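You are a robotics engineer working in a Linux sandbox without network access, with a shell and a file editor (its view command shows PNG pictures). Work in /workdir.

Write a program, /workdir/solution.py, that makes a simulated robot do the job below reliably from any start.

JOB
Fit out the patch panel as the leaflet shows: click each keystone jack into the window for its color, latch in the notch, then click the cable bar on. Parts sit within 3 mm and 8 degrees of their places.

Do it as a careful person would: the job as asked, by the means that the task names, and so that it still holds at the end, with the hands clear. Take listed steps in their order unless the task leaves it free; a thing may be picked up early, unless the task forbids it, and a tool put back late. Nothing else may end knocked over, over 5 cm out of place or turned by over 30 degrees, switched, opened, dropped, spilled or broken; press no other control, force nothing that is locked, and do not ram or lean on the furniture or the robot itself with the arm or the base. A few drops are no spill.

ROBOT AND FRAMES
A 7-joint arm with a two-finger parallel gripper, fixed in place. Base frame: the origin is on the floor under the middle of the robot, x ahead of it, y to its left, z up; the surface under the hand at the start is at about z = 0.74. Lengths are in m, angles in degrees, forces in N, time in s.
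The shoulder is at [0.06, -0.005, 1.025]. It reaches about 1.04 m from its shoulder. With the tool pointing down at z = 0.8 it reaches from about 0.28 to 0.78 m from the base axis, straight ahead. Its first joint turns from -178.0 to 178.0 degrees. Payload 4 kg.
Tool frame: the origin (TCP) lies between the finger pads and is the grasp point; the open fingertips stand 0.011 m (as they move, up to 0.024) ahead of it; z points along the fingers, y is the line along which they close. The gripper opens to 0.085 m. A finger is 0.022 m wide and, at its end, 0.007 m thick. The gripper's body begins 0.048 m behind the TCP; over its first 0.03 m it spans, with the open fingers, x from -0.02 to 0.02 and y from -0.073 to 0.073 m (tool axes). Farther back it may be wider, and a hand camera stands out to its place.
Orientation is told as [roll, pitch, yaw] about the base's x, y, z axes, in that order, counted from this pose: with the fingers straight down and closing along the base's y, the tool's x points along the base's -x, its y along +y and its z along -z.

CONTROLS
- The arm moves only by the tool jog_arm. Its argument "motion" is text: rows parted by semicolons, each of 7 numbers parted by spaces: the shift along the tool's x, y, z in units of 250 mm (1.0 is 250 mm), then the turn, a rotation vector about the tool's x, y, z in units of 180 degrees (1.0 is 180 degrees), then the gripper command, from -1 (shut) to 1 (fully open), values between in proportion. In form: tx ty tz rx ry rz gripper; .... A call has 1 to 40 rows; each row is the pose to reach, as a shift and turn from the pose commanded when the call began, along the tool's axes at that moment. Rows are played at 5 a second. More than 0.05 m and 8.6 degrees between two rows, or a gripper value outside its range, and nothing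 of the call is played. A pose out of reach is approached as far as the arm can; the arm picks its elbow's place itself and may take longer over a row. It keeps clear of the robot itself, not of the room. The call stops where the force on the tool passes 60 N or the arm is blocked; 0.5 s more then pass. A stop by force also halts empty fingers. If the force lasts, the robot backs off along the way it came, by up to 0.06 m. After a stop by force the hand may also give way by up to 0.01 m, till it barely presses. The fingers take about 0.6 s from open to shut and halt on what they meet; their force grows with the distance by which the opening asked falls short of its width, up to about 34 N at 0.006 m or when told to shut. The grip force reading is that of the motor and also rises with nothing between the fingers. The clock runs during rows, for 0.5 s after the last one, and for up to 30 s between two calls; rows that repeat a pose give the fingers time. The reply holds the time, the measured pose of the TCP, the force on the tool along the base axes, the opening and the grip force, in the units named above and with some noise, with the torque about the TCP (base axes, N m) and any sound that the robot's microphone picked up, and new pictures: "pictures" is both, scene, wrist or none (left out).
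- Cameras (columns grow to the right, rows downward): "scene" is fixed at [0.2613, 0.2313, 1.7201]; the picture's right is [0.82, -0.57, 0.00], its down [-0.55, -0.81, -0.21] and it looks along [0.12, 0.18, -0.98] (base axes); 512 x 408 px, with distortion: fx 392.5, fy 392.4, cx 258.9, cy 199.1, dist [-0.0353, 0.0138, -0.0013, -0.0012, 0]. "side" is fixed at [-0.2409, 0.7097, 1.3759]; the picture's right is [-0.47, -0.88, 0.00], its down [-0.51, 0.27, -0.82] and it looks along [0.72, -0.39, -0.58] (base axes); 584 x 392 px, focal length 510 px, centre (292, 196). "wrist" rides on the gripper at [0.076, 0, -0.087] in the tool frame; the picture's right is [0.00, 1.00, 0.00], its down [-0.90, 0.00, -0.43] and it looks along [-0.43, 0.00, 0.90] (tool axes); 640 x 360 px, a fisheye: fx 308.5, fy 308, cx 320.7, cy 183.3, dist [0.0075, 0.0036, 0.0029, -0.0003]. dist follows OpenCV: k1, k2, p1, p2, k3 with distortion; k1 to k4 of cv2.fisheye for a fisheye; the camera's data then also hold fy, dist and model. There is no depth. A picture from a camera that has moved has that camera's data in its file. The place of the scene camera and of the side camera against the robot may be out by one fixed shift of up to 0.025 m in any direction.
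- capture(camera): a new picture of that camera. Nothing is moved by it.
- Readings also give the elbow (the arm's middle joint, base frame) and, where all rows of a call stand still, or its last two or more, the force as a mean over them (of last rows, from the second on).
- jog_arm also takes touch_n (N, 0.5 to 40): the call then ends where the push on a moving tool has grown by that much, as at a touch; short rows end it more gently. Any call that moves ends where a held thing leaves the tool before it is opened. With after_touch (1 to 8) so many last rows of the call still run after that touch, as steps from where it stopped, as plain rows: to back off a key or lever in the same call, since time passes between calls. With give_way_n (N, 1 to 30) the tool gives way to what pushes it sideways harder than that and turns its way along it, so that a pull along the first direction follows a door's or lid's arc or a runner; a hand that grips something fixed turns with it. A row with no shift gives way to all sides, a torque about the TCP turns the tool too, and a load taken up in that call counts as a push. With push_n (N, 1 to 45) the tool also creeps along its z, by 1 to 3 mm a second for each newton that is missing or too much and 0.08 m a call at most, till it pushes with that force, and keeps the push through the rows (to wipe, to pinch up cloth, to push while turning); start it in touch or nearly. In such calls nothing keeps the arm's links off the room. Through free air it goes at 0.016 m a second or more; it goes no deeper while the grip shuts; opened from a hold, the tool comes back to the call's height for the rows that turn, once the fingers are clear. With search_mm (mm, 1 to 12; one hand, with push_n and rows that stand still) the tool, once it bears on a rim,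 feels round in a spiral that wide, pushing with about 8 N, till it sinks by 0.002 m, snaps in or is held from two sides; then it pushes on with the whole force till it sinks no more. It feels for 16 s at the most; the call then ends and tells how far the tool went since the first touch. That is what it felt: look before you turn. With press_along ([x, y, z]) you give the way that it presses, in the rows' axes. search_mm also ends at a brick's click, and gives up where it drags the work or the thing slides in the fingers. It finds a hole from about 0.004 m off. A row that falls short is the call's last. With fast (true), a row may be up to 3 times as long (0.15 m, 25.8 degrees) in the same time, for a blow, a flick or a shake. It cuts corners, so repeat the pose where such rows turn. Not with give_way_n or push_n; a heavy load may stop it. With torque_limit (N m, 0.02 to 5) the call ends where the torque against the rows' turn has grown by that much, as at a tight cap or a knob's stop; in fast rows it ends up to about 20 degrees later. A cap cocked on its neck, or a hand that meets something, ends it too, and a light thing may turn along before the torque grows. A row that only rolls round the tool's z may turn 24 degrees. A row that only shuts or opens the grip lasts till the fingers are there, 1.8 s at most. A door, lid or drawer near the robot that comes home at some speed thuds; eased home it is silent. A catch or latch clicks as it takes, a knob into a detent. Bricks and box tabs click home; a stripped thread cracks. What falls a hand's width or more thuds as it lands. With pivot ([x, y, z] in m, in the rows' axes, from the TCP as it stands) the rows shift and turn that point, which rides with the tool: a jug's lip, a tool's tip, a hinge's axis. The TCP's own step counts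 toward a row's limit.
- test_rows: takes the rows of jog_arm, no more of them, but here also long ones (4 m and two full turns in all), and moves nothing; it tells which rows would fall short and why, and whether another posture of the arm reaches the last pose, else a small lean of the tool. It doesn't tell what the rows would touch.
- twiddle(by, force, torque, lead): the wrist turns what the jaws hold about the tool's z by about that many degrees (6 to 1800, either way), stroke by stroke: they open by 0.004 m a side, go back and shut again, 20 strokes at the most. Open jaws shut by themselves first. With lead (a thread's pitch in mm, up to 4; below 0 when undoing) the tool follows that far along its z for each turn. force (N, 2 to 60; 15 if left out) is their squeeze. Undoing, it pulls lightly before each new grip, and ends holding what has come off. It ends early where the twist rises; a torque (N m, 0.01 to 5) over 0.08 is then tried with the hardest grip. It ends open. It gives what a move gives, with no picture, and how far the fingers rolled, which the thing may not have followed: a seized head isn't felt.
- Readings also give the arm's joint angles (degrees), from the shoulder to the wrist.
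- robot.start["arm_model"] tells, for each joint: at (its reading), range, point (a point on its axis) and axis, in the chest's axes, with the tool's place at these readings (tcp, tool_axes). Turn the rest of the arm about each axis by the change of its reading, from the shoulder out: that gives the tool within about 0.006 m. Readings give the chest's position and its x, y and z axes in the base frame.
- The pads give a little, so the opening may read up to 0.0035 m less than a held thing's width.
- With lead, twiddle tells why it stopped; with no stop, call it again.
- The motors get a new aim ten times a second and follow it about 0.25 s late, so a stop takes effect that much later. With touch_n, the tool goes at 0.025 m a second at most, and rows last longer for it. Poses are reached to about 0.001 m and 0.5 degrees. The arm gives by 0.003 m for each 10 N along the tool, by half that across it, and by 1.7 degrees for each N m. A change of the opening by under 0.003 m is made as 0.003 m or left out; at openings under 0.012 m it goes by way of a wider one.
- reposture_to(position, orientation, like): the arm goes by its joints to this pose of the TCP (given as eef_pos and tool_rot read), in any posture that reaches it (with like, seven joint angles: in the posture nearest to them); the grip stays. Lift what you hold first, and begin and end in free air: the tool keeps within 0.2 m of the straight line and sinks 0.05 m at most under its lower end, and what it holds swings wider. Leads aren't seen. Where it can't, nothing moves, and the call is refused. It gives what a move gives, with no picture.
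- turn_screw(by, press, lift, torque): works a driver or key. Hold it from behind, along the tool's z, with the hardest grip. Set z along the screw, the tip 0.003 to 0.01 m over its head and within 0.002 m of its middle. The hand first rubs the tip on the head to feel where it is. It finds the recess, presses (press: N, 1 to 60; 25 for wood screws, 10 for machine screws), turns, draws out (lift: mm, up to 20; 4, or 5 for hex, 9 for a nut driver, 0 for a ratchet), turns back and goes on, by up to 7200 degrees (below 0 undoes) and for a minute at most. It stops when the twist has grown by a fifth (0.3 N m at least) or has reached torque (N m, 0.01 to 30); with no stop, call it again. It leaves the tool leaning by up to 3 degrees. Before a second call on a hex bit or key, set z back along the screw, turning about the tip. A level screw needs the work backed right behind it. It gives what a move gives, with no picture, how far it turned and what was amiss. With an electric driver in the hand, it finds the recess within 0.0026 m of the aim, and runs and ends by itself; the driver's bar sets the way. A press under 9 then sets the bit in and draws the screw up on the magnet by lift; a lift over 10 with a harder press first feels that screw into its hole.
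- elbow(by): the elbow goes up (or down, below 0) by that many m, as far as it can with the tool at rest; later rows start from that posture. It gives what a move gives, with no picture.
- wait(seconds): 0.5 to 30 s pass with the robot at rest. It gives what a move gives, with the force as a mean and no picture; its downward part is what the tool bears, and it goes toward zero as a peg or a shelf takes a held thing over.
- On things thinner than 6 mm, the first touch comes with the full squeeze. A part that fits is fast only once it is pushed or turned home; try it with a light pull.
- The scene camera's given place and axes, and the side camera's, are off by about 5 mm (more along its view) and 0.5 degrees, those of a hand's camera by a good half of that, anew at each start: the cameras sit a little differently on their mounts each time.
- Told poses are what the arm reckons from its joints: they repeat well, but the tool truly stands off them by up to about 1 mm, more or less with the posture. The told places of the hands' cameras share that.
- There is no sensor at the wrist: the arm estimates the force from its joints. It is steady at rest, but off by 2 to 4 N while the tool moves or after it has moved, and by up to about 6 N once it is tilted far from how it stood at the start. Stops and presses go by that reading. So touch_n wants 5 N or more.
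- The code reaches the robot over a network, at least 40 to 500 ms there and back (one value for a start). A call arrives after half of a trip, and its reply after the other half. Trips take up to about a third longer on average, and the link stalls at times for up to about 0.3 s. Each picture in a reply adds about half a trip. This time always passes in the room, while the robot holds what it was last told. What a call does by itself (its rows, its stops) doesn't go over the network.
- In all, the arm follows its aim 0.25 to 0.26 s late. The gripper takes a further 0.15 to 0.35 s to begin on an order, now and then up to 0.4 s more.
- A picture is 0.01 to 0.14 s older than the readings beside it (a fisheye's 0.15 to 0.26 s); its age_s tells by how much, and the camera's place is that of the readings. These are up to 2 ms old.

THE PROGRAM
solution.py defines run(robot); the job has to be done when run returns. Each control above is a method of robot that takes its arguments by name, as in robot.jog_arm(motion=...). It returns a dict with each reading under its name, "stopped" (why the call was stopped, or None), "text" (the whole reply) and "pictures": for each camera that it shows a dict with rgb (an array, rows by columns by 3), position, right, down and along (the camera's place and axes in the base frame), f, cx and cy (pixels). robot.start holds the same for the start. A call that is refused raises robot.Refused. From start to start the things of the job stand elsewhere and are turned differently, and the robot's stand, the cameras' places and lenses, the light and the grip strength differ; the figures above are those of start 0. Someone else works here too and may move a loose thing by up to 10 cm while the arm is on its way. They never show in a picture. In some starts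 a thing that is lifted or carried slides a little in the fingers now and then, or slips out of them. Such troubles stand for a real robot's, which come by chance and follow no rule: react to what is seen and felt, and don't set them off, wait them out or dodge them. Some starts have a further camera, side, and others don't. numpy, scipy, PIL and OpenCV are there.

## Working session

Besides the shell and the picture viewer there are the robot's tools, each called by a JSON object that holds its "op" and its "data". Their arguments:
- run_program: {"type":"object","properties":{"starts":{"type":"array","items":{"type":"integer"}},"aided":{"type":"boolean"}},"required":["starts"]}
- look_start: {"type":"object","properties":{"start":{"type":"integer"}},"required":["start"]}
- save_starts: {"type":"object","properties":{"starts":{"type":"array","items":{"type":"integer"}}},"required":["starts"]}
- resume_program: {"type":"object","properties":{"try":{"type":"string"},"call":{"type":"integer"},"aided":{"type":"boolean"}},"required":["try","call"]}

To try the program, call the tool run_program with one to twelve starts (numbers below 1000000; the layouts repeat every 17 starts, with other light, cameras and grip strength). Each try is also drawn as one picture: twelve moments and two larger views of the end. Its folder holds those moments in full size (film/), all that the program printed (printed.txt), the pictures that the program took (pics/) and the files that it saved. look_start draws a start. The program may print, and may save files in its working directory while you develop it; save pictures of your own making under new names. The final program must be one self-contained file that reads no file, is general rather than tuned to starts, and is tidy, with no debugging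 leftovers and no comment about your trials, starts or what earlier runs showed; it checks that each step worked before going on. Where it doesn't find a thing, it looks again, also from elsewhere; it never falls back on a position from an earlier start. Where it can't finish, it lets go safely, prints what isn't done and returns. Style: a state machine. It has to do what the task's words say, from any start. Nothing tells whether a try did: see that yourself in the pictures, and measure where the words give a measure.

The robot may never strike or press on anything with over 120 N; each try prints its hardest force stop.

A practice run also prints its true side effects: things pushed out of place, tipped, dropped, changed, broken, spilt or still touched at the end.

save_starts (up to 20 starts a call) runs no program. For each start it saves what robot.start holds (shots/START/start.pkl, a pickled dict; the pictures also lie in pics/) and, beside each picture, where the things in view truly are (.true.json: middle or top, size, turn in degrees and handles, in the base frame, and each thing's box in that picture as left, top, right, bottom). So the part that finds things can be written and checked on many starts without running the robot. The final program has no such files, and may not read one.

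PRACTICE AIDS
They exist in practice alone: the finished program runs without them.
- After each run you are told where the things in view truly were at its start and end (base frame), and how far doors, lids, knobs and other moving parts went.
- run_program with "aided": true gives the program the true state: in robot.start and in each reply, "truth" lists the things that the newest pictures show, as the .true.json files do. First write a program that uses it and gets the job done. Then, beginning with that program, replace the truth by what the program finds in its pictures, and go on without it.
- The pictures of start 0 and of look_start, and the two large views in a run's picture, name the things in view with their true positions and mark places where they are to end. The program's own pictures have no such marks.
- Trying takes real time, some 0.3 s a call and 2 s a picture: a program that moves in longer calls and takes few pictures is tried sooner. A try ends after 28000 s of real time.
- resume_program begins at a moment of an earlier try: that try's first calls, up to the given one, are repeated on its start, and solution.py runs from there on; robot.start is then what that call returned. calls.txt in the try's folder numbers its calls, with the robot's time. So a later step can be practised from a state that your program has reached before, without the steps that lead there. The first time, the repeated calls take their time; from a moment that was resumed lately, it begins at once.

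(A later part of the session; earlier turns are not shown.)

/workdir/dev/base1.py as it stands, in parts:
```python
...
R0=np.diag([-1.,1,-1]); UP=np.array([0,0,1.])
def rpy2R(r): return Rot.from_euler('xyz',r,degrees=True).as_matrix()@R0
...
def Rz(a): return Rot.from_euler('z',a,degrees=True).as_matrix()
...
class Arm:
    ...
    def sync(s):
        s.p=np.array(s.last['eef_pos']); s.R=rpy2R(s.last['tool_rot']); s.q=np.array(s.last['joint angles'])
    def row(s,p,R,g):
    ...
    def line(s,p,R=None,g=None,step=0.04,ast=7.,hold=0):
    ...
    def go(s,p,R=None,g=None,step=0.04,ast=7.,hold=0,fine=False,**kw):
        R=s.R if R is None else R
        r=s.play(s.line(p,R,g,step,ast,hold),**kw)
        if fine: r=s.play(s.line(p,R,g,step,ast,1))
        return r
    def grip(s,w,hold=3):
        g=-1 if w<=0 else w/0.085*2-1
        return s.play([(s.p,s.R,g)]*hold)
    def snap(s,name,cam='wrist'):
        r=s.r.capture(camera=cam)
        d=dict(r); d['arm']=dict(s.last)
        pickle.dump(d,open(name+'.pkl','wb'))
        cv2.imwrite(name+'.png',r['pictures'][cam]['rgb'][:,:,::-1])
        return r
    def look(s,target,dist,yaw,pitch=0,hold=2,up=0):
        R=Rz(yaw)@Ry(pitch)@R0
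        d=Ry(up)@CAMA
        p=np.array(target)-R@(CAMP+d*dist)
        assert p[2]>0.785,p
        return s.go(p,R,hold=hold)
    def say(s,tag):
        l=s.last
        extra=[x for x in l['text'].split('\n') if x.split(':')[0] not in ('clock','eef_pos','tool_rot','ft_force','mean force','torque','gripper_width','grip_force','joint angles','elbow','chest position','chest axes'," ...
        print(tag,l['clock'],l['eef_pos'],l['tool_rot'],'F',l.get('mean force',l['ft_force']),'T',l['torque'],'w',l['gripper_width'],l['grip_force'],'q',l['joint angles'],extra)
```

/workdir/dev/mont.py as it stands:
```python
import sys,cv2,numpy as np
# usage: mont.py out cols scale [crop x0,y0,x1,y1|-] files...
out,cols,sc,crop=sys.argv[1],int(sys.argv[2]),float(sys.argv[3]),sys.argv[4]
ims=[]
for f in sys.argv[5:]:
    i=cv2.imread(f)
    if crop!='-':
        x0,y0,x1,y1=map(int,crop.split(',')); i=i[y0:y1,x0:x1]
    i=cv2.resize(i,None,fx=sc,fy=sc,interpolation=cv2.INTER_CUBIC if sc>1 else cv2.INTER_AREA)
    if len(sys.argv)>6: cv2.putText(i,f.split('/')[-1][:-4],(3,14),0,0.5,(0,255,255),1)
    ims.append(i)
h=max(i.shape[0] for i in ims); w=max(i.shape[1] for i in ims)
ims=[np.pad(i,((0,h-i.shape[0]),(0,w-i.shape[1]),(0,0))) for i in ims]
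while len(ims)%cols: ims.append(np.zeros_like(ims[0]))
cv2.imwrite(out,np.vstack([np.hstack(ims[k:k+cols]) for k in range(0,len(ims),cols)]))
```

{"op": "run_program", "data": {"starts": [0], "aided": true}}

```text
start 0: the program crashed; ended at 37 s after 24 calls; force stops 0; side effects: none; picture: runs/004_start0/film.png
truly, at the start (base frame, m): blue keystone middle [0.339, 0.318, 0.756], turned 96.0 degrees; orange keystone middle [0.201, 0.457, 0.756], turned 12.0 degrees; green keystone middle [0.643, 0.299, 0.756], turned 167.0 degrees; white keystone middle [0.249, 0.427, 0.756], turned 34.0 degrees; red keystone middle [0.308, 0.713, 0.751], turned 16.0 degrees; yellow keystone middle [0.606, 0.347, 0.756], turned 144.0 degrees; purple keystone middle [0.445, 0.58, 0.751], turned 65.0 degrees; pink keystone middle [0.558, 0.27, 0.756], turned 65.0 degrees; cable bar middle [0.566, 0.483, 0.752], turned -9.0 degrees; panel kit board middle [0.385, 0.428, 0.748], turned -45.0 degrees; patch panel middle [0.396, 0.438, 0.759], turned -45.0 degrees
truly, at the end (base frame, m): blue keystone middle [0.339, 0.318, 0.756], turned 96.0 degrees; orange keystone middle [0.201, 0.457, 0.756], turned 12.0 degrees; green keystone middle [0.643, 0.299, 0.756], turned 167.0 degrees; white keystone middle [0.249, 0.427, 0.756], turned 34.0 degrees; red keystone middle [0.308, 0.713, 0.751], turned 16.0 degrees; yellow keystone middle [0.606, 0.347, 0.756], turned 144.0 degrees; purple keystone middle [0.445, 0.58, 0.751], turned 65.0 degrees; pink keystone middle [0.558, 0.27, 0.756], turned 65.0 degrees; cable bar middle [0.566, 0.483, 0.752], turned -9.0 degrees; patch panel middle [0.396, 0.438, 0.759], turned -45.0 degrees; panel kit board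 middle [0.385, 0.428, 0.748], turned -45.0 degrees; panel leaflet middle [0.69, 0.65, 0.873], turned -47.0 degrees
p0 2.6 [0.3983, 0.4362, 0.8234] [0.1, 0.2, -45.1] F [0.24, -1.7, 1.16] T [0.29, -0.1, 0.08] w 0.0851 0.1 q [40.4, 47.5, -21.1, 80.8, 18.7, 55.0, 69.0] []
p1 5.0 [0.4675, 0.3662, 0.8063] [0.1, 24.9, -44.7] F [-1.18, -0.28, 0.56] T [-0.2, -0.06, -0.01] w 0.0851 0.2 q [10.2, 57.4, -36.5, 77.5, 6.8, 56.8, 97.8] []
p2 7.2 [0.355, 0.4803, 0.805] [0.1, -0.1, -45.4] F [0.37, -1.34, 0.39] T [0.19, -0.06, 0.11] w 0.0851 0.2 q [47.9, 50.1, -19.5, 78.6, 18.5, 54.4, 62.8] []
p3 11.3 [0.3943, 0.4358, 0.8241] [-0.1, -0.5, -134.8] F [-1.59, -0.03, -1.0] T [-0.08, -0.41, 0.37] w 0.0851 0.1 q [54.0, 45.2, 3.2, 81.3, -3.0, 54.0, -4.9] []
p4 13.8 [0.4234, 0.367, 0.7955] [0.2, 25.2, -134.7] F [-1.3, 0.03, -0.83] T [-0.08, -0.36, 0.0] w 0.0851 0.0 q [45.5, 37.0, 0.3, 118.3, -1.5, -0.4, 1.5] []
p5 17.0 [0.3612, 0.5009, 0.8202] [-0.1, -20.1, -135.1] F [1.88, -0.92, 1.26] T [-0.07, 0.36, -0.05] w 0.0851 0.1 q [57.8, 66.2, 4.0, 39.2, -7.4, 94.5, -10.0] []
p6 21.7 [0.3938, 0.4405, 0.8239] [-0.4, -0.2, 134.9] F [-1.24, -0.29, -0.88] T [-0.03, -0.31, 0.03] w 0.0851 0.0 q [66.6, 46.7, 25.0, 82.2, -22.2, 55.6, -81.0] []
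p7 24.0 [0.3172, 0.5159, 0.7957] [0.2, 25.2, 135.0] F [0.42, -0.94, -1.46] T [0.03, -0.14, 0.04] w 0.0851 0.0 q [90.8, 63.2, 37.9, 62.6, -10.9, 71.6, -108.7] []
p8 27.1 [0.4499, 0.3855, 0.819] [0.2, -25.0, 135.2] F [-0.52, -1.69, 0.9] T [0.04, -0.23, 0.24] w 0.0851 0.1 q [37.1, 49.9, 10.9, 79.4, -36.4, 64.2, -54.3] []
p9 31.2 [0.4425, 0.4066, 0.8056] [0.2, 0.0, 69.8] F [0.77, -2.31, -0.41] T [0.22, -0.02, 0.0] w 0.0851 0.1 q [67.4, 52.2, 39.1, 81.4, -35.6, 59.2, -130.9] []
p10 33.6 [0.3634, 0.5061, 0.7974] [-0.3, 19.9, 69.9] F [-0.27, -2.46, 0.2] T [0.34, -0.02, 0.16] w 0.0851 0.0 q [71.4, 71.1, 39.6, 38.9, -30.2, 96.4, -157.6] []
p11 36.7 [0.3874, 0.4137, 0.8194] [0.0, -25.1, 70.1] F [-1.33, 0.51, -1.7] T [0.0, -0.19, -0.09] w 0.0851 0.1 q [52.9, 35.3, 10.2, 113.9, -64.5, 17.7, -95.4] []
Traceback (most recent call last):
  File "solution.py", line 77, in run
    a.look(B,d,yaw,pitch,up=up); a.say('b%d'%k); a.snap('b%02d'%k); k+=1
    ~~~~~~^^^^^^^^^^^^^^^^^^^^^
  File "solution.py", line 62, in look
    assert p[2]>0.785,p
           ^^^^^^^^^^
AssertionError: [0.33175055 0.38697395 0.77881606]
```

```bash
cd /workdir; sed -i 's/assert p\[2\]>0.785,p/assert p[2]>0.770,p/' dev/base1.py; cat dev/base1.py > solution.py; cat >> solution.py <<'EOF'
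def run(robot):
    a=Arm(robot)
    B=[0.339,0.318,0.756]
    k=0
    for yaw,pitch,d,up in [(96,0,.11,22),(141,-25,.10,20),(186,0,.11,22),(186,-30,.09,20),(231,-25,.1,20),(276,0,.11,22),(276,-30,.09,20),(321,-25,.1,20),(366,-25,.1,20),(321,25,.15,0)]:
        a.look(B,d,yaw,pitch,up=up); a.say('b%d'%k); a.snap('b%02d'%k); k+=1
    a.go(a.p+[0,0,.05],Rz(-45)@R0)
    a.snap('side','side')
    for w in (0.06,0.04,0.03,0.017,0):
        a.grip(w); a.say('g'); a.snap('g%02d'%(w*1000))
    a.snap('side2','side')
    a.go(a.p,Rz(-135)@R0)
    a.snap('side3','side')
EOF
```

```text
(no output)
```

{"op": "resume_program", "data": {"try": "runs/004_start0", "call": 24, "aided": true}}

```text
start 0: the program ran to its end; ended at 88 s after 35 calls; force stops 0; side effects: none; picture: runs/005_start0/film.png
truly, at the start (base frame, m): blue keystone middle [0.339, 0.318, 0.756], turned 96.0 degrees; orange keystone middle [0.201, 0.457, 0.756], turned 12.0 degrees; green keystone middle [0.643, 0.299, 0.756], turned 167.0 degrees; white keystone middle [0.249, 0.427, 0.756], turned 34.0 degrees; red keystone middle [0.308, 0.713, 0.751], turned 16.0 degrees; yellow keystone middle [0.606, 0.347, 0.756], turned 144.0 degrees; purple keystone middle [0.445, 0.58, 0.751], turned 65.0 degrees; pink keystone middle [0.558, 0.27, 0.756], turned 65.0 degrees; cable bar middle [0.566, 0.483, 0.752], turned -9.0 degrees; panel kit board middle [0.385, 0.428, 0.748], turned -45.0 degrees; patch panel middle [0.396, 0.438, 0.759], turned -45.0 degrees
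truly, at the end (base frame, m): blue keystone middle [0.339, 0.318, 0.756], turned 96.0 degrees; orange keystone middle [0.201, 0.457, 0.756], turned 12.0 degrees; green keystone middle [0.643, 0.299, 0.756], turned 167.0 degrees; white keystone middle [0.249, 0.427, 0.756], turned 34.0 degrees; red keystone middle [0.308, 0.713, 0.751], turned 16.0 degrees; yellow keystone middle [0.606, 0.347, 0.756], turned 144.0 degrees; purple keystone middle [0.445, 0.58, 0.751], turned 65.0 degrees; pink keystone middle [0.558, 0.27, 0.756], turned 65.0 degrees; cable bar middle [0.566, 0.483, 0.752], turned -9.0 degrees; panel kit board middle [0.385, 0.428, 0.748], turned -45.0 degrees; patch panel middle [0.396, 0.438, 0.759], turned -45.0 degrees
b0 39.8 [0.3316, 0.3862, 0.7781] [-0.2, 0.1, 96.0] F [0.86, -1.04, -0.93] T [-0.01, 0.19, 0.04] w 0.0851 0.0 q [74.3, 44.7, 30.3, 101.6, -31.5, 42.3, -111.4] []
b1 43.5 [0.296, 0.3536, 0.7957] [0.2, -25.3, 141.0] F [0.98, -0.52, 0.99] T [0.09, 0.0, 0.15] w 0.0851 0.1 q [38.7, 40.4, 0.3, 108.7, -37.5, 43.5, -47.0] []
b2 47.2 [0.2702, 0.3102, 0.779] [-0.1, 0.3, -174.4] F [-0.19, -0.46, -0.55] T [0.13, 0.12, 0.26] w 0.0851 0.0 q [62.0, 34.4, 8.5, 120.3, -10.8, 25.7, -39.6] []
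b3 49.7 [0.2821, 0.3123, 0.7921] [0.0, -30.4, -173.7] F [1.56, 0.04, -0.17] T [-0.09, 0.28, -0.04] w 0.0851 0.1 q [39.7, 47.6, -2.0, 95.1, -17.2, 64.0, -23.8] []
b4 53.2 [0.3043, 0.2754, 0.7956] [0.3, -25.0, -129.1] F [0.53, -0.88, 0.0] T [0.05, 0.06, -0.04] w 0.0851 0.0 q [45.8, 45.8, -5.3, 95.1, 4.8, 64.4, -2.5] []
b5 56.9 [0.3459, 0.249, 0.779] [0.0, 0.3, -84.1] F [-1.15, 0.54, -1.94] T [-0.16, -0.16, 0.07] w 0.0851 0.0 q [28.6, 36.3, -16.7, 118.6, 21.0, 27.7, 34.9] []
b6 59.4 [0.345, 0.261, 0.7921] [0.3, -30.2, -84.2] F [1.0, -1.39, -0.48] T [0.13, 0.09, -0.23] w 0.0851 0.1 q [54.0, 47.2, -4.9, 96.4, 24.4, 63.6, 21.5] []
b7 62.9 [0.3814, 0.2838, 0.7948] [-0.4, -24.9, -38.8] F [-0.58, -1.85, -0.53] T [0.23, -0.15, 0.06] w 0.0851 0.0 q [51.9, 40.7, -10.0, 109.5, 46.5, 45.3, 43.6] []
b8 66.4 [0.3934, 0.3236, 0.7958] [0.3, -25.2, 6.0] F [-0.83, -2.31, 0.06] T [0.55, -0.08, 0.16] w 0.0851 0.1 q [50.0, 36.5, -8.9, 120.9, 77.8, 24.9, 56.7] []
b9 70.7 [0.3636, 0.2988, 0.7954] [-0.1, 25.0, -39.1] F [0.6, -0.42, -0.1] T [0.2, 0.11, 0.16] w 0.0851 0.0 q [-1.5, 54.1, -48.6, 102.3, 19.2, 45.1, 91.4] []
g 75.2 [0.3642, 0.2985, 0.8452] [0.1, -0.1, -45.1] F [-1.1, -1.1, -1.93] T [0.12, -0.08, 0.06] w 0.0605 0.0 q [20.9, 35.7, -34.7, 106.2, 27.4, 46.6, 65.1] []
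g 77.3 [0.3642, 0.2985, 0.8452] [0.1, -0.1, -45.1] F [-1.1, -1.11, -1.97] T [0.11, -0.08, 0.06] w 0.0403 0.0 q [20.9, 35.7, -34.7, 106.2, 27.4, 46.6, 65.1] []
g 79.2 [0.3642, 0.2985, 0.8452] [0.1, -0.1, -45.1] F [-1.1, -1.1, -1.98] T [0.1, -0.08, 0.08] w 0.0304 0.1 q [20.9, 35.7, -34.7, 106.2, 27.4, 46.6, 65.1] []
g 81.1 [0.3642, 0.2985, 0.8452] [0.1, -0.1, -45.1] F [-1.09, -1.1, -1.96] T [0.11, -0.08, 0.07] w 0.0171 0.1 q [20.9, 35.7, -34.7, 106.2, 27.4, 46.6, 65.1] []
g 83.2 [0.3642, 0.2985, 0.8452] [0.1, -0.1, -45.1] F [-1.06, -1.08, -1.96] T [0.11, -0.08, 0.08] w 0.0 25.1 q [20.9, 35.7, -34.7, 106.2, 27.4, 46.6, 65.1] []
```

```bash
cd /workdir/runs/005_start0; python3 ../../dev/mont.py /tmp/a.png 4 3.5 255,0,385,140 b0[0-8].png; python3 ../../dev/mont.py /tmp/b.png 3 3 200,0,420,300 side.png side2.png side3.png; cd ../004_start0;  python3 ../../dev/mont.py /tmp/c.png 2 1.5 - p09.png p10.png p07.png p01.png
```

```text
(no output)
```

View /tmp/a.png

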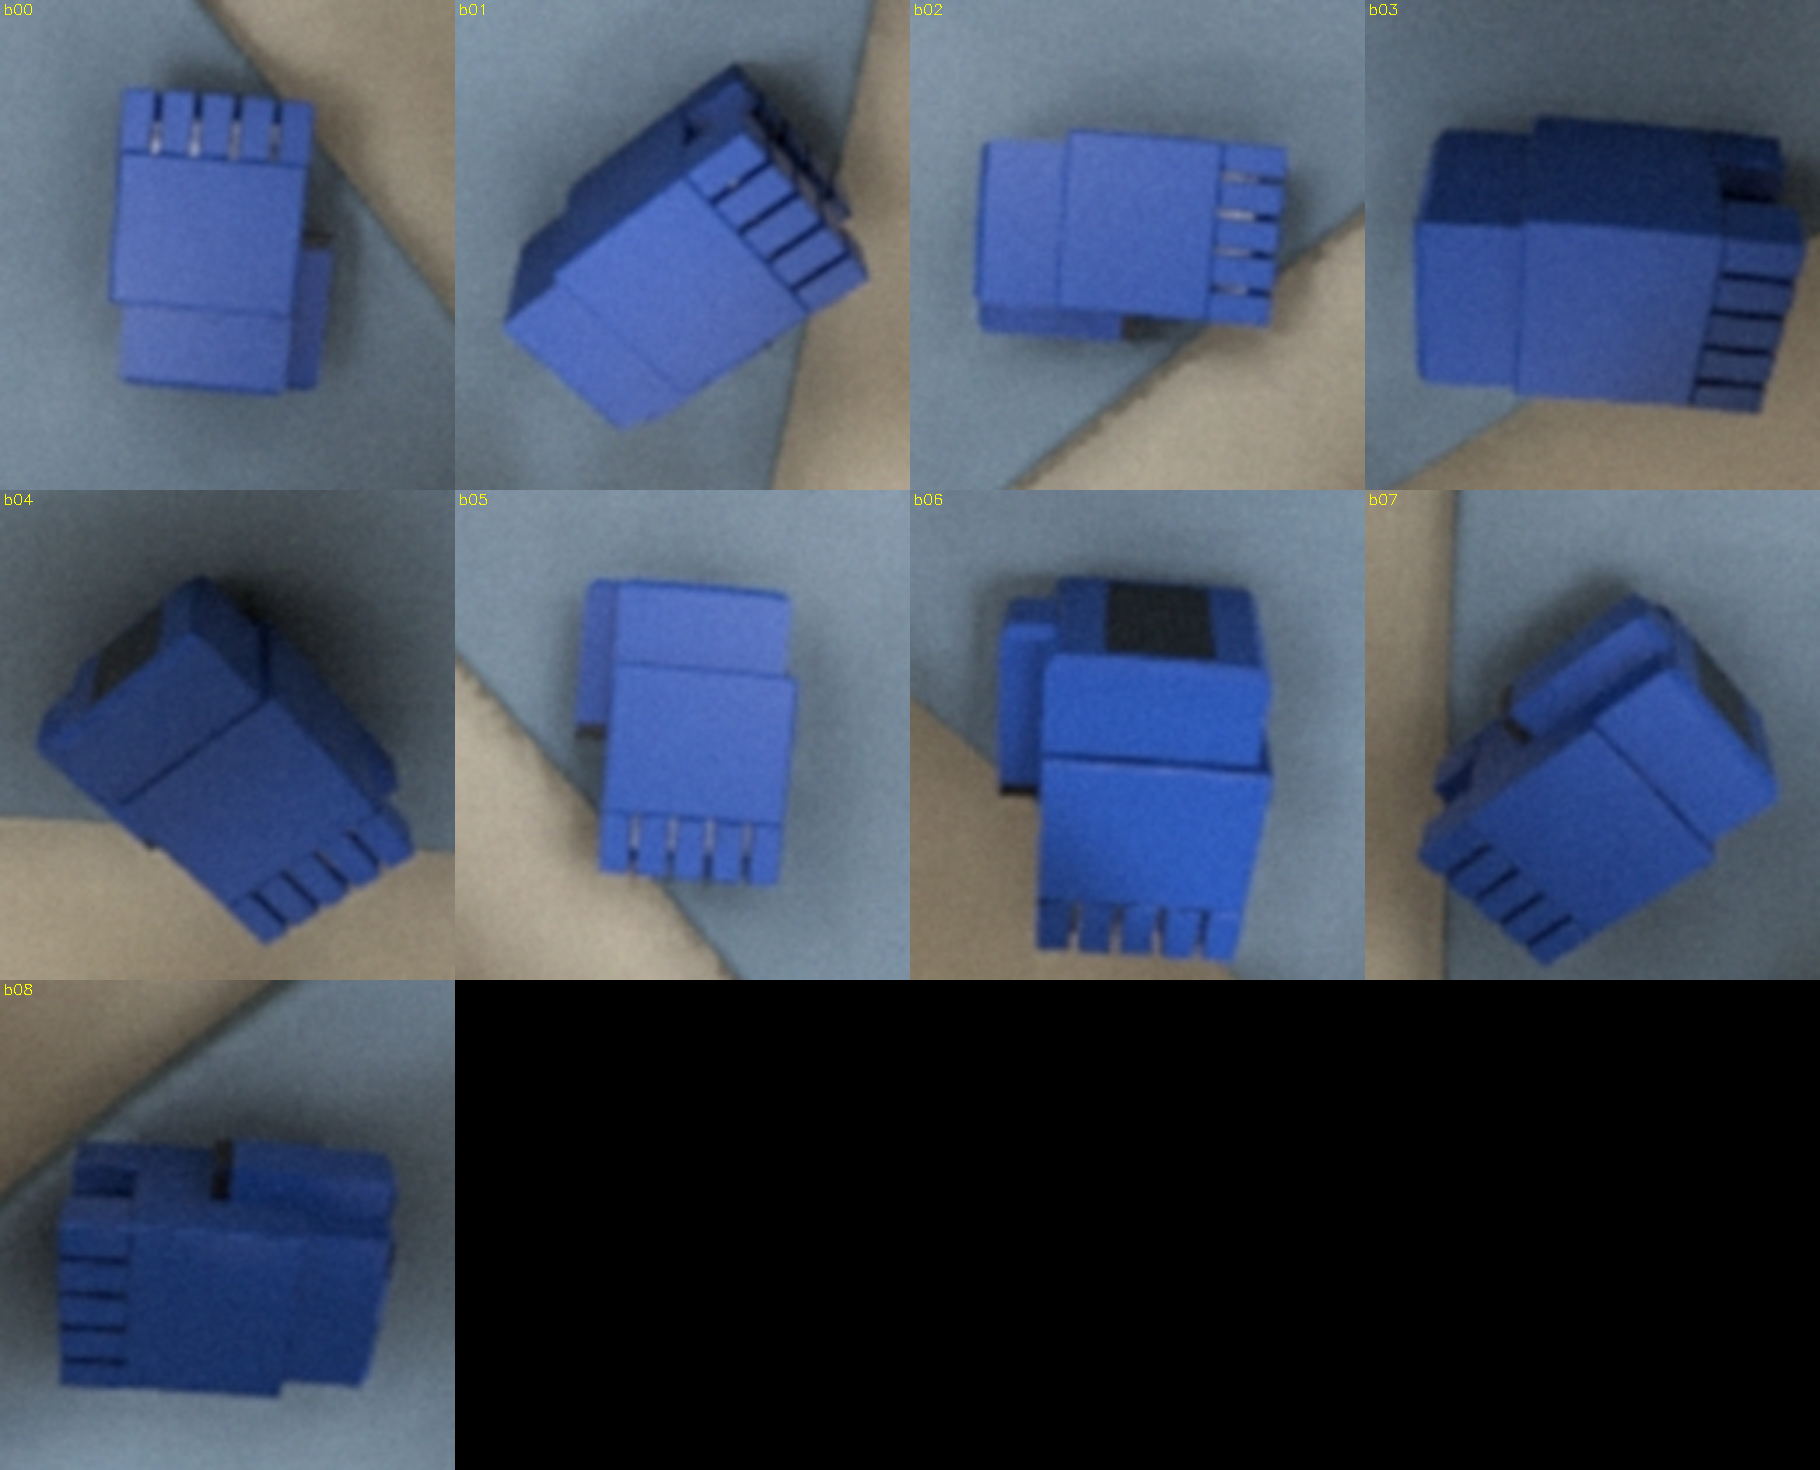

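View /tmp/b.png

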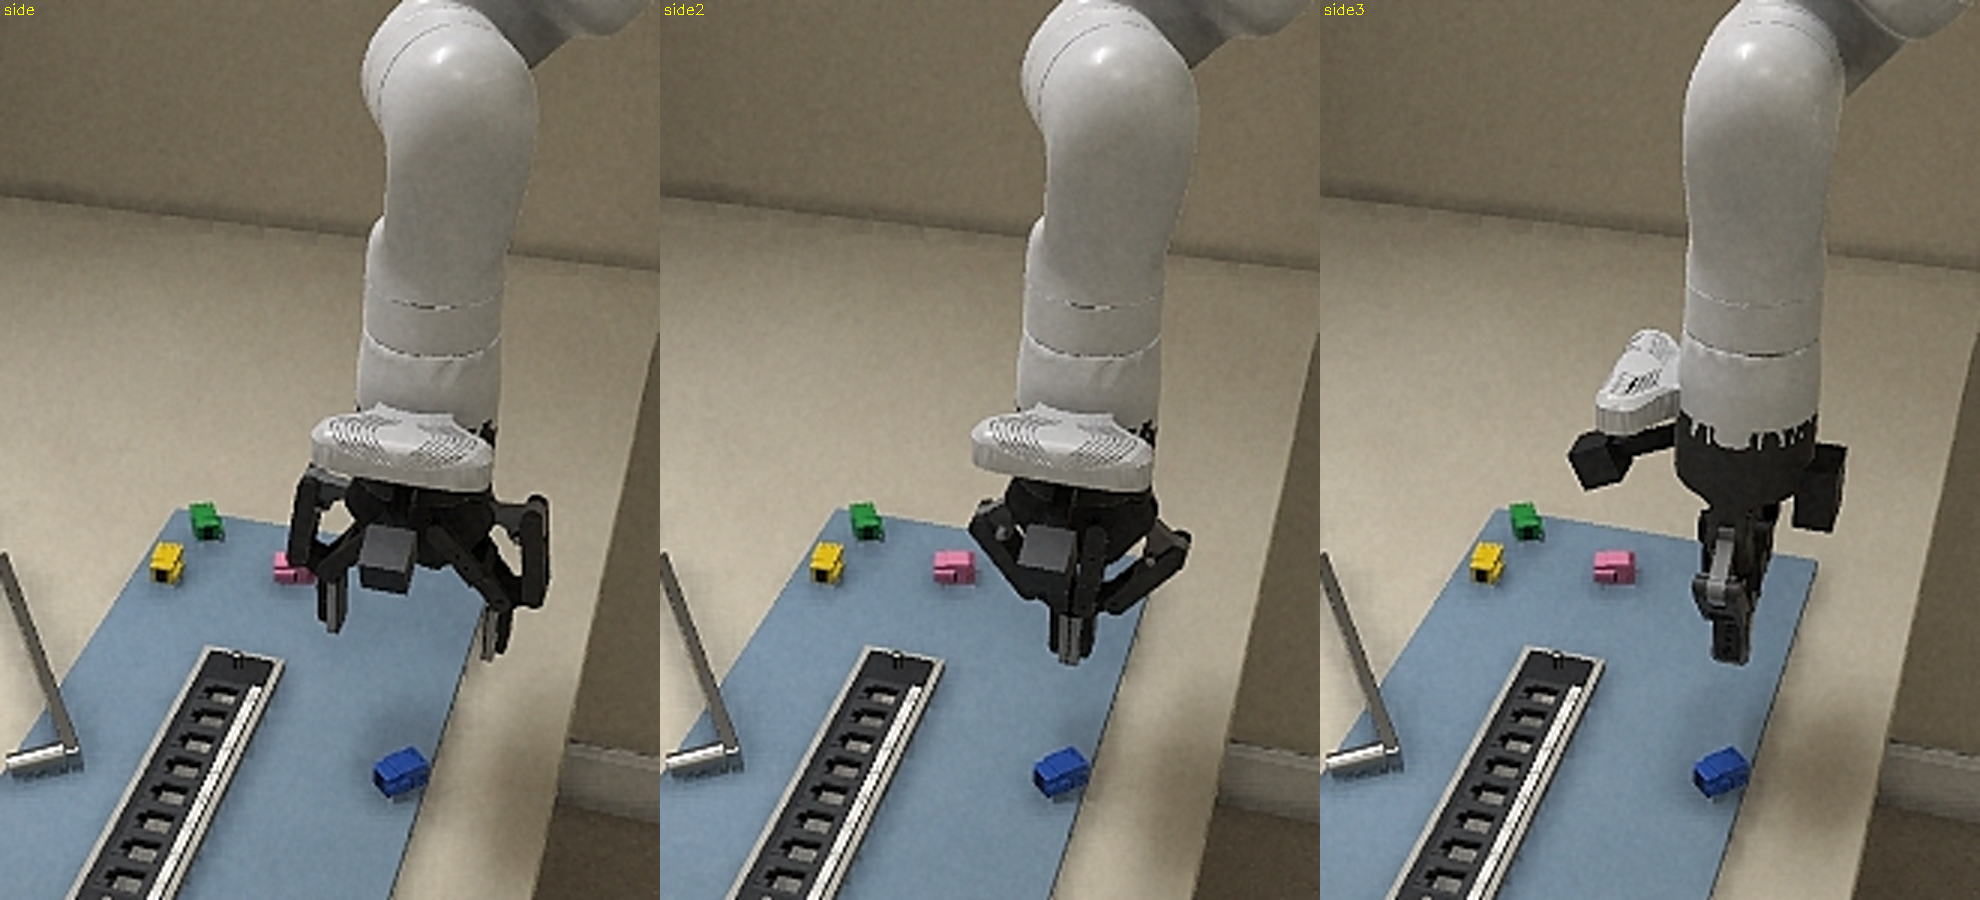

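View /tmp/c.png

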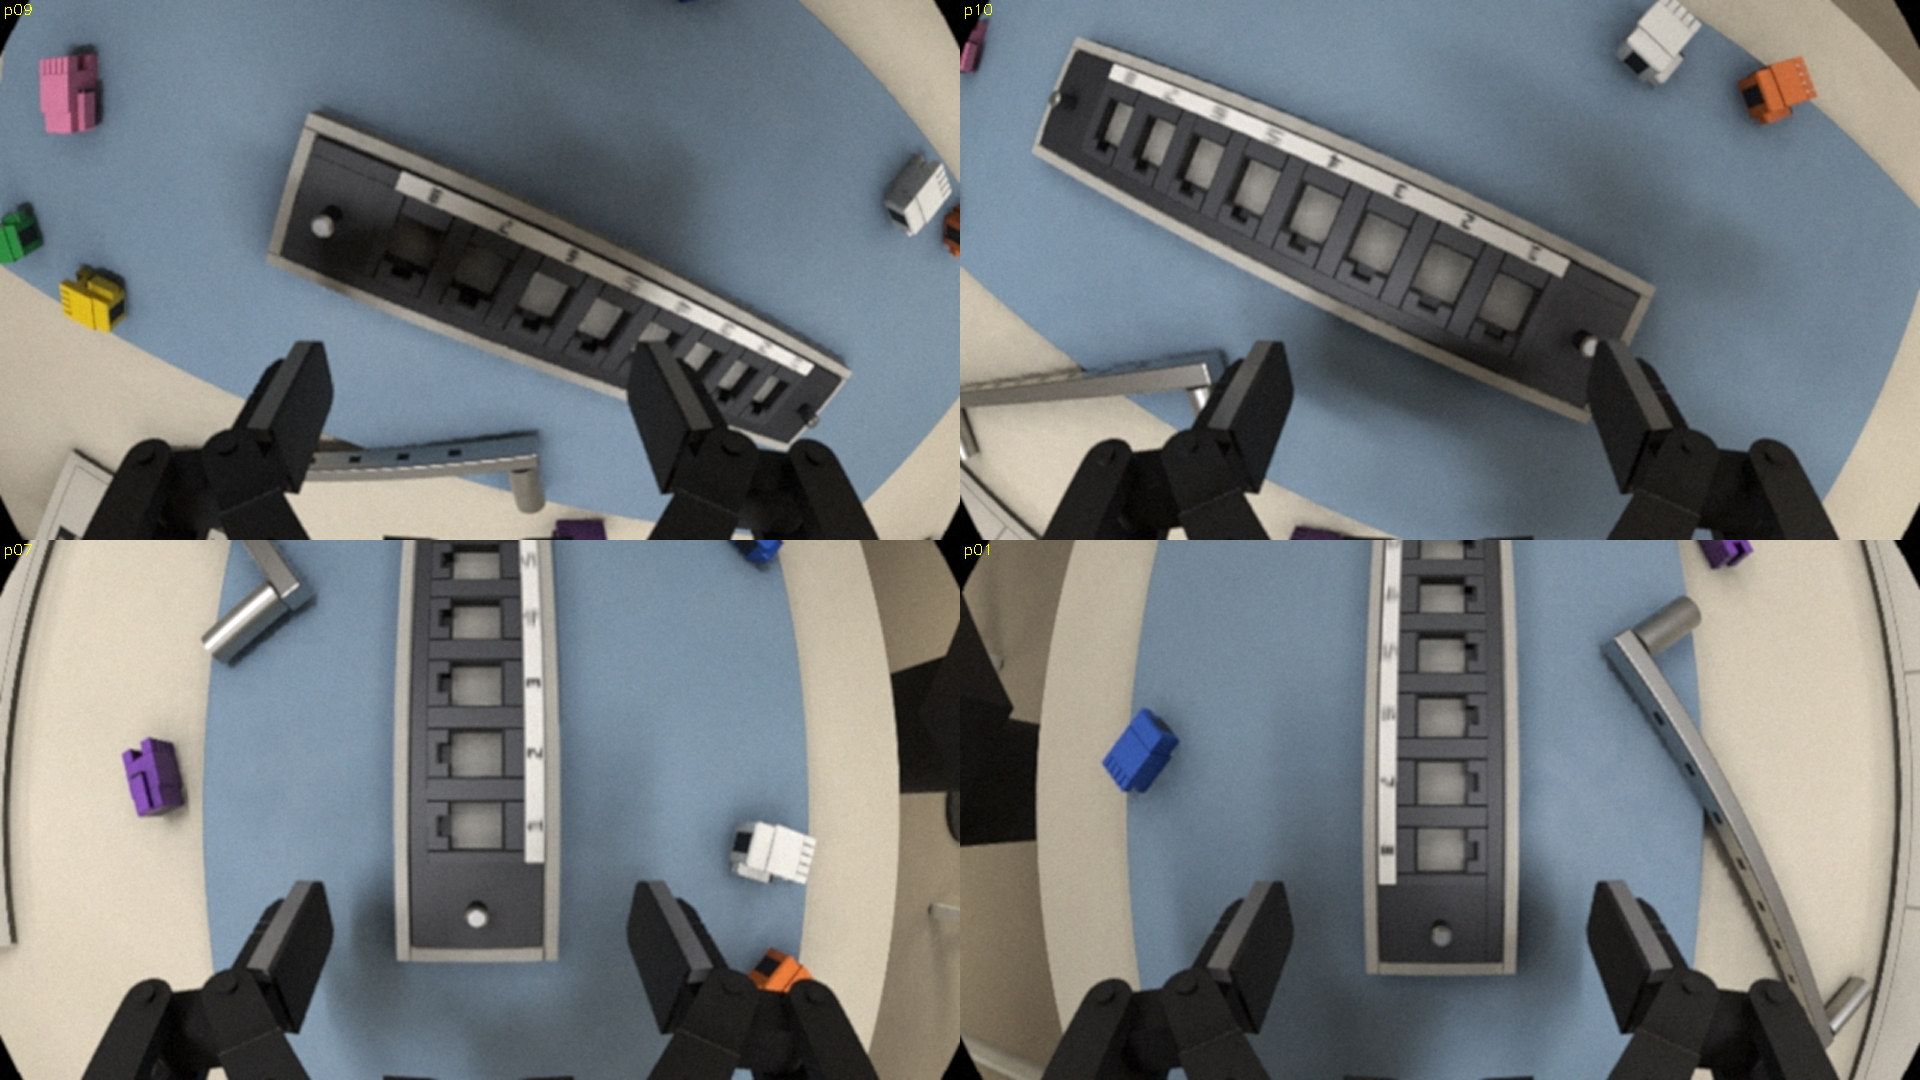

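```bash
cd /workdir; cat > /tmp/t.py <<'EOF'
exec(open('dev/base1.py').read())
for i in range(17):
    s=pickle.load(open(f'shots/{i}/start.pkl','rb'))
    w=s['pictures']['wrist'];R=rpy2R(s['tool_rot'])
    am=s['arm_model']
    print(i,np.round(R.T@(w['position']-s['eef_pos']),4),np.round(R.T@w['along'],3),np.round(R.T@w['right'],3),w['f'],w['fy'],w['cx'],w['cy'],w['dist'],w['rgb'].shape,s['joint angles'])
def proj(c,X):
    R=np.array([c['right'],c['down'],c['along']]); x=(X-c['position'])@R.T
    r=np.hypot(x[...,0],x[...,1]);th=np.arctan2(r,x[...,2]);k=c['dist'];t2=th*th
    d=th*(1+t2*(k[0]+t2*(k[1]+t2*(k[2]+t2*k[3]))))/np.maximum(r,1e-12)
    return np.stack([c['f']*x[...,0]*d+c['cx'],c['fy']*x[...,1]*d+c['cy']],-1)
P=np.array([.396,.438,.757]);Rp=Rz(-45)
out=[]
for k in (1,7,10):
    c=pickle.load(open('runs/004_start0/p%02d.pkl'%k,'rb'))['pictures']['wrist']
    u,v=np.meshgrid(np.arange(-.14,.14,.00015),np.arange(.036,-.036,-.00015))
    uv=proj(c,P+np.stack([u,v,0*u],-1)@Rp.T).astype('f')
    im=cv2.remap(c['rgb'],uv[...,0],uv[...,1],cv2.INTER_CUBIC)[:,:,::-1].copy()
    im=(255*(im/255)**.7).astype('u1')
    for x in range(-140,140,10): cv2.putText(im,str(x),(int((x+140)/.15)-10,20),0,.4,(0,0,255)); cv2.line(im,(int((x+140)/.15),24),(int((x+140)/.15),34),(0,0,255))
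    for y in range(-30,35,5): cv2.putText(im,str(y),(0,int((36-y)/.15)+4),0,.4,(0,0,255)); cv2.line(im,(30,int((36-y)/.15)),(45,int((36-y)/.15)),(0,0,255))
    out.append(im)
cv2.imwrite('/tmp/a.png',np.vstack(out))
EOF
python3 /tmp/t.py
```

```text
0 [ 0.0755 -0.0014 -0.0868] [-0.43  -0.     0.903] [0. 1. 0.] 308.5 308.0 320.7 183.3 [ 0.0075  0.0036  0.0029 -0.0003] (360, 640, 3) [-1.0, 17.4, -39.4, 99.7, 11.9, 67.1, 138.2]
1 [ 0.077  0.001 -0.087] [-0.429  0.002  0.903] [ 0.     1.    -0.002] 308.5 308.0 320.7 183.3 [ 0.0075  0.0036  0.0029 -0.0003] (360, 640, 3) [85.4, 11.6, -21.5, 89.4, 4.3, 79.8, 72.8]
2 [ 0.0749 -0.0007 -0.0869] [-0.43  -0.     0.903] [0.001 1.    0.001] 308.5 308.0 320.7 183.3 [ 0.0075  0.0036  0.0029 -0.0003] (360, 640, 3) [81.8, 20.7, -2.3, 84.3, 0.9, 75.0, 95.8]
3 [ 0.0777  0.     -0.0868] [-0.431 -0.002  0.902] [-0.     1.     0.002] 308.5 308.0 320.7 183.3 [ 0.0075  0.0036  0.0029 -0.0003] (360, 640, 3) [-19.5, 23.0, -63.2, 83.1, 20.5, 86.3, 136.9]
4 [ 0.0778  0.0005 -0.0866] [-0.431 -0.     0.903] [-0.001  1.    -0.   ] 308.5 308.0 320.7 183.3 [ 0.0075  0.0036  0.0029 -0.0003] (360, 640, 3) [-33.8, 42.1, -92.6, 89.2, 42.1, 92.2, 122.3]
5 [ 0.0754  0.0003 -0.0866] [-0.43  -0.001  0.903] [-0.001  1.     0.   ] 308.5 308.0 320.7 183.3 [ 0.0075  0.0036  0.0029 -0.0003] (360, 640, 3) [78.6, 18.3, 1.0, 77.9, -0.3, 83.8, 102.4]
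6 [ 0.0775  0.0003 -0.0867] [-0.43   0.001  0.903] [ 0.     1.    -0.001] 308.5 308.0 320.7 183.3 [ 0.0075  0.0036  0.0029 -0.0003] (360, 640, 3) [37.0, 23.5, -8.5, 79.1, 3.3, 77.6, 134.4]
7 [ 0.0751  0.0004 -0.0868] [-0.431 -0.001  0.902] [0.    1.    0.001] 308.5 308.0 320.7 183.3 [ 0.0075  0.0036  0.0029 -0.0003] (360, 640, 3) [20.4, 20.8, 52.6, 91.8, -17.0, 75.8, -145.3]
8 [ 0.0758  0.0013 -0.0866] [-0.429 -0.001  0.903] [0.001 1.    0.001] 308.5 308.0 320.7 183.3 [ 0.0075  0.0036  0.0029 -0.0003] (360, 640, 3) [37.1, 15.3, -7.8, 88.5, 2.1, 76.3, 134.9]
9 [ 0.0768 -0.0009 -0.0869] [-0.43   0.001  0.903] [ 0.001  1.    -0.001] 308.5 308.0 320.7 183.3 [ 0.0075  0.0036  0.0029 -0.0003] (360, 640, 3) [95.3, 22.9, -0.8, 85.3, 0.3, 71.8, 83.8]
10 [ 0.0759 -0.0016 -0.0868] [-0.429  0.     0.903] [0. 1. 0.] 308.5 308.0 320.7 183.3 [ 0.0075  0.0036  0.0029 -0.0003] (360, 640, 3) [62.1, 18.4, -0.8, 90.9, 0.3, 70.6, 117.1]
11 [ 0.0755  0.0012 -0.0868] [-0.43   0.     0.903] [ 0.  1. -0.] 308.5 308.0 320.7 183.3 [ 0.0075  0.0036  0.0029 -0.0003] (360, 640, 3) [75.0, 6.2, -0.1, 91.9, 0.0, 81.9, 104.9]
12 [ 0.0749  0.0007 -0.0869] [-0.43   0.     0.903] [-0.001  1.    -0.   ] 308.5 308.0 320.7 183.3 [ 0.0075  0.0036  0.0029 -0.0003] (360, 640, 3) [58.8, 15.2, 2.7, 79.9, -0.7, 84.9, 123.9]
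13 [ 0.0756  0.001  -0.0869] [-0.431 -0.001  0.902] [0.    1.    0.001] 308.5 308.0 320.7 183.3 [ 0.0075  0.0036  0.0029 -0.0003] (360, 640, 3) [67.3, 19.3, -4.5, 89.0, 1.5, 71.7, 107.9]
14 [ 0.0751  0.0004 -0.0868] [-0.431  0.     0.903] [-0.  1. -0.] 308.5 308.0 320.7 183.3 [ 0.0075  0.0036  0.0029 -0.0003] (360, 640, 3) [63.2, 19.5, -6.1, 90.8, 2.2, 69.7, 110.3]
15 [ 0.0768 -0.001  -0.0855] [-0.432  0.001  0.902] [ 0.001  1.    -0.001] 308.5 308.0 320.7 183.3 [ 0.0075  0.0036  0.0029 -0.0003] (360, 640, 3) [-48.1, 37.3, -90.7, 83.3, 37.5, 95.7, 141.6]
16 [ 0.0751 -0.0008 -0.0867] [-0.429 -0.     0.903] [-0.002  1.    -0.001] 308.5 308.0 320.7 183.3 [ 0.0075  0.0036  0.0029 -0.0003] (360, 640, 3) [46.1, 16.6, -1.3, 94.7, 0.4, 68.7, 132.5]
```

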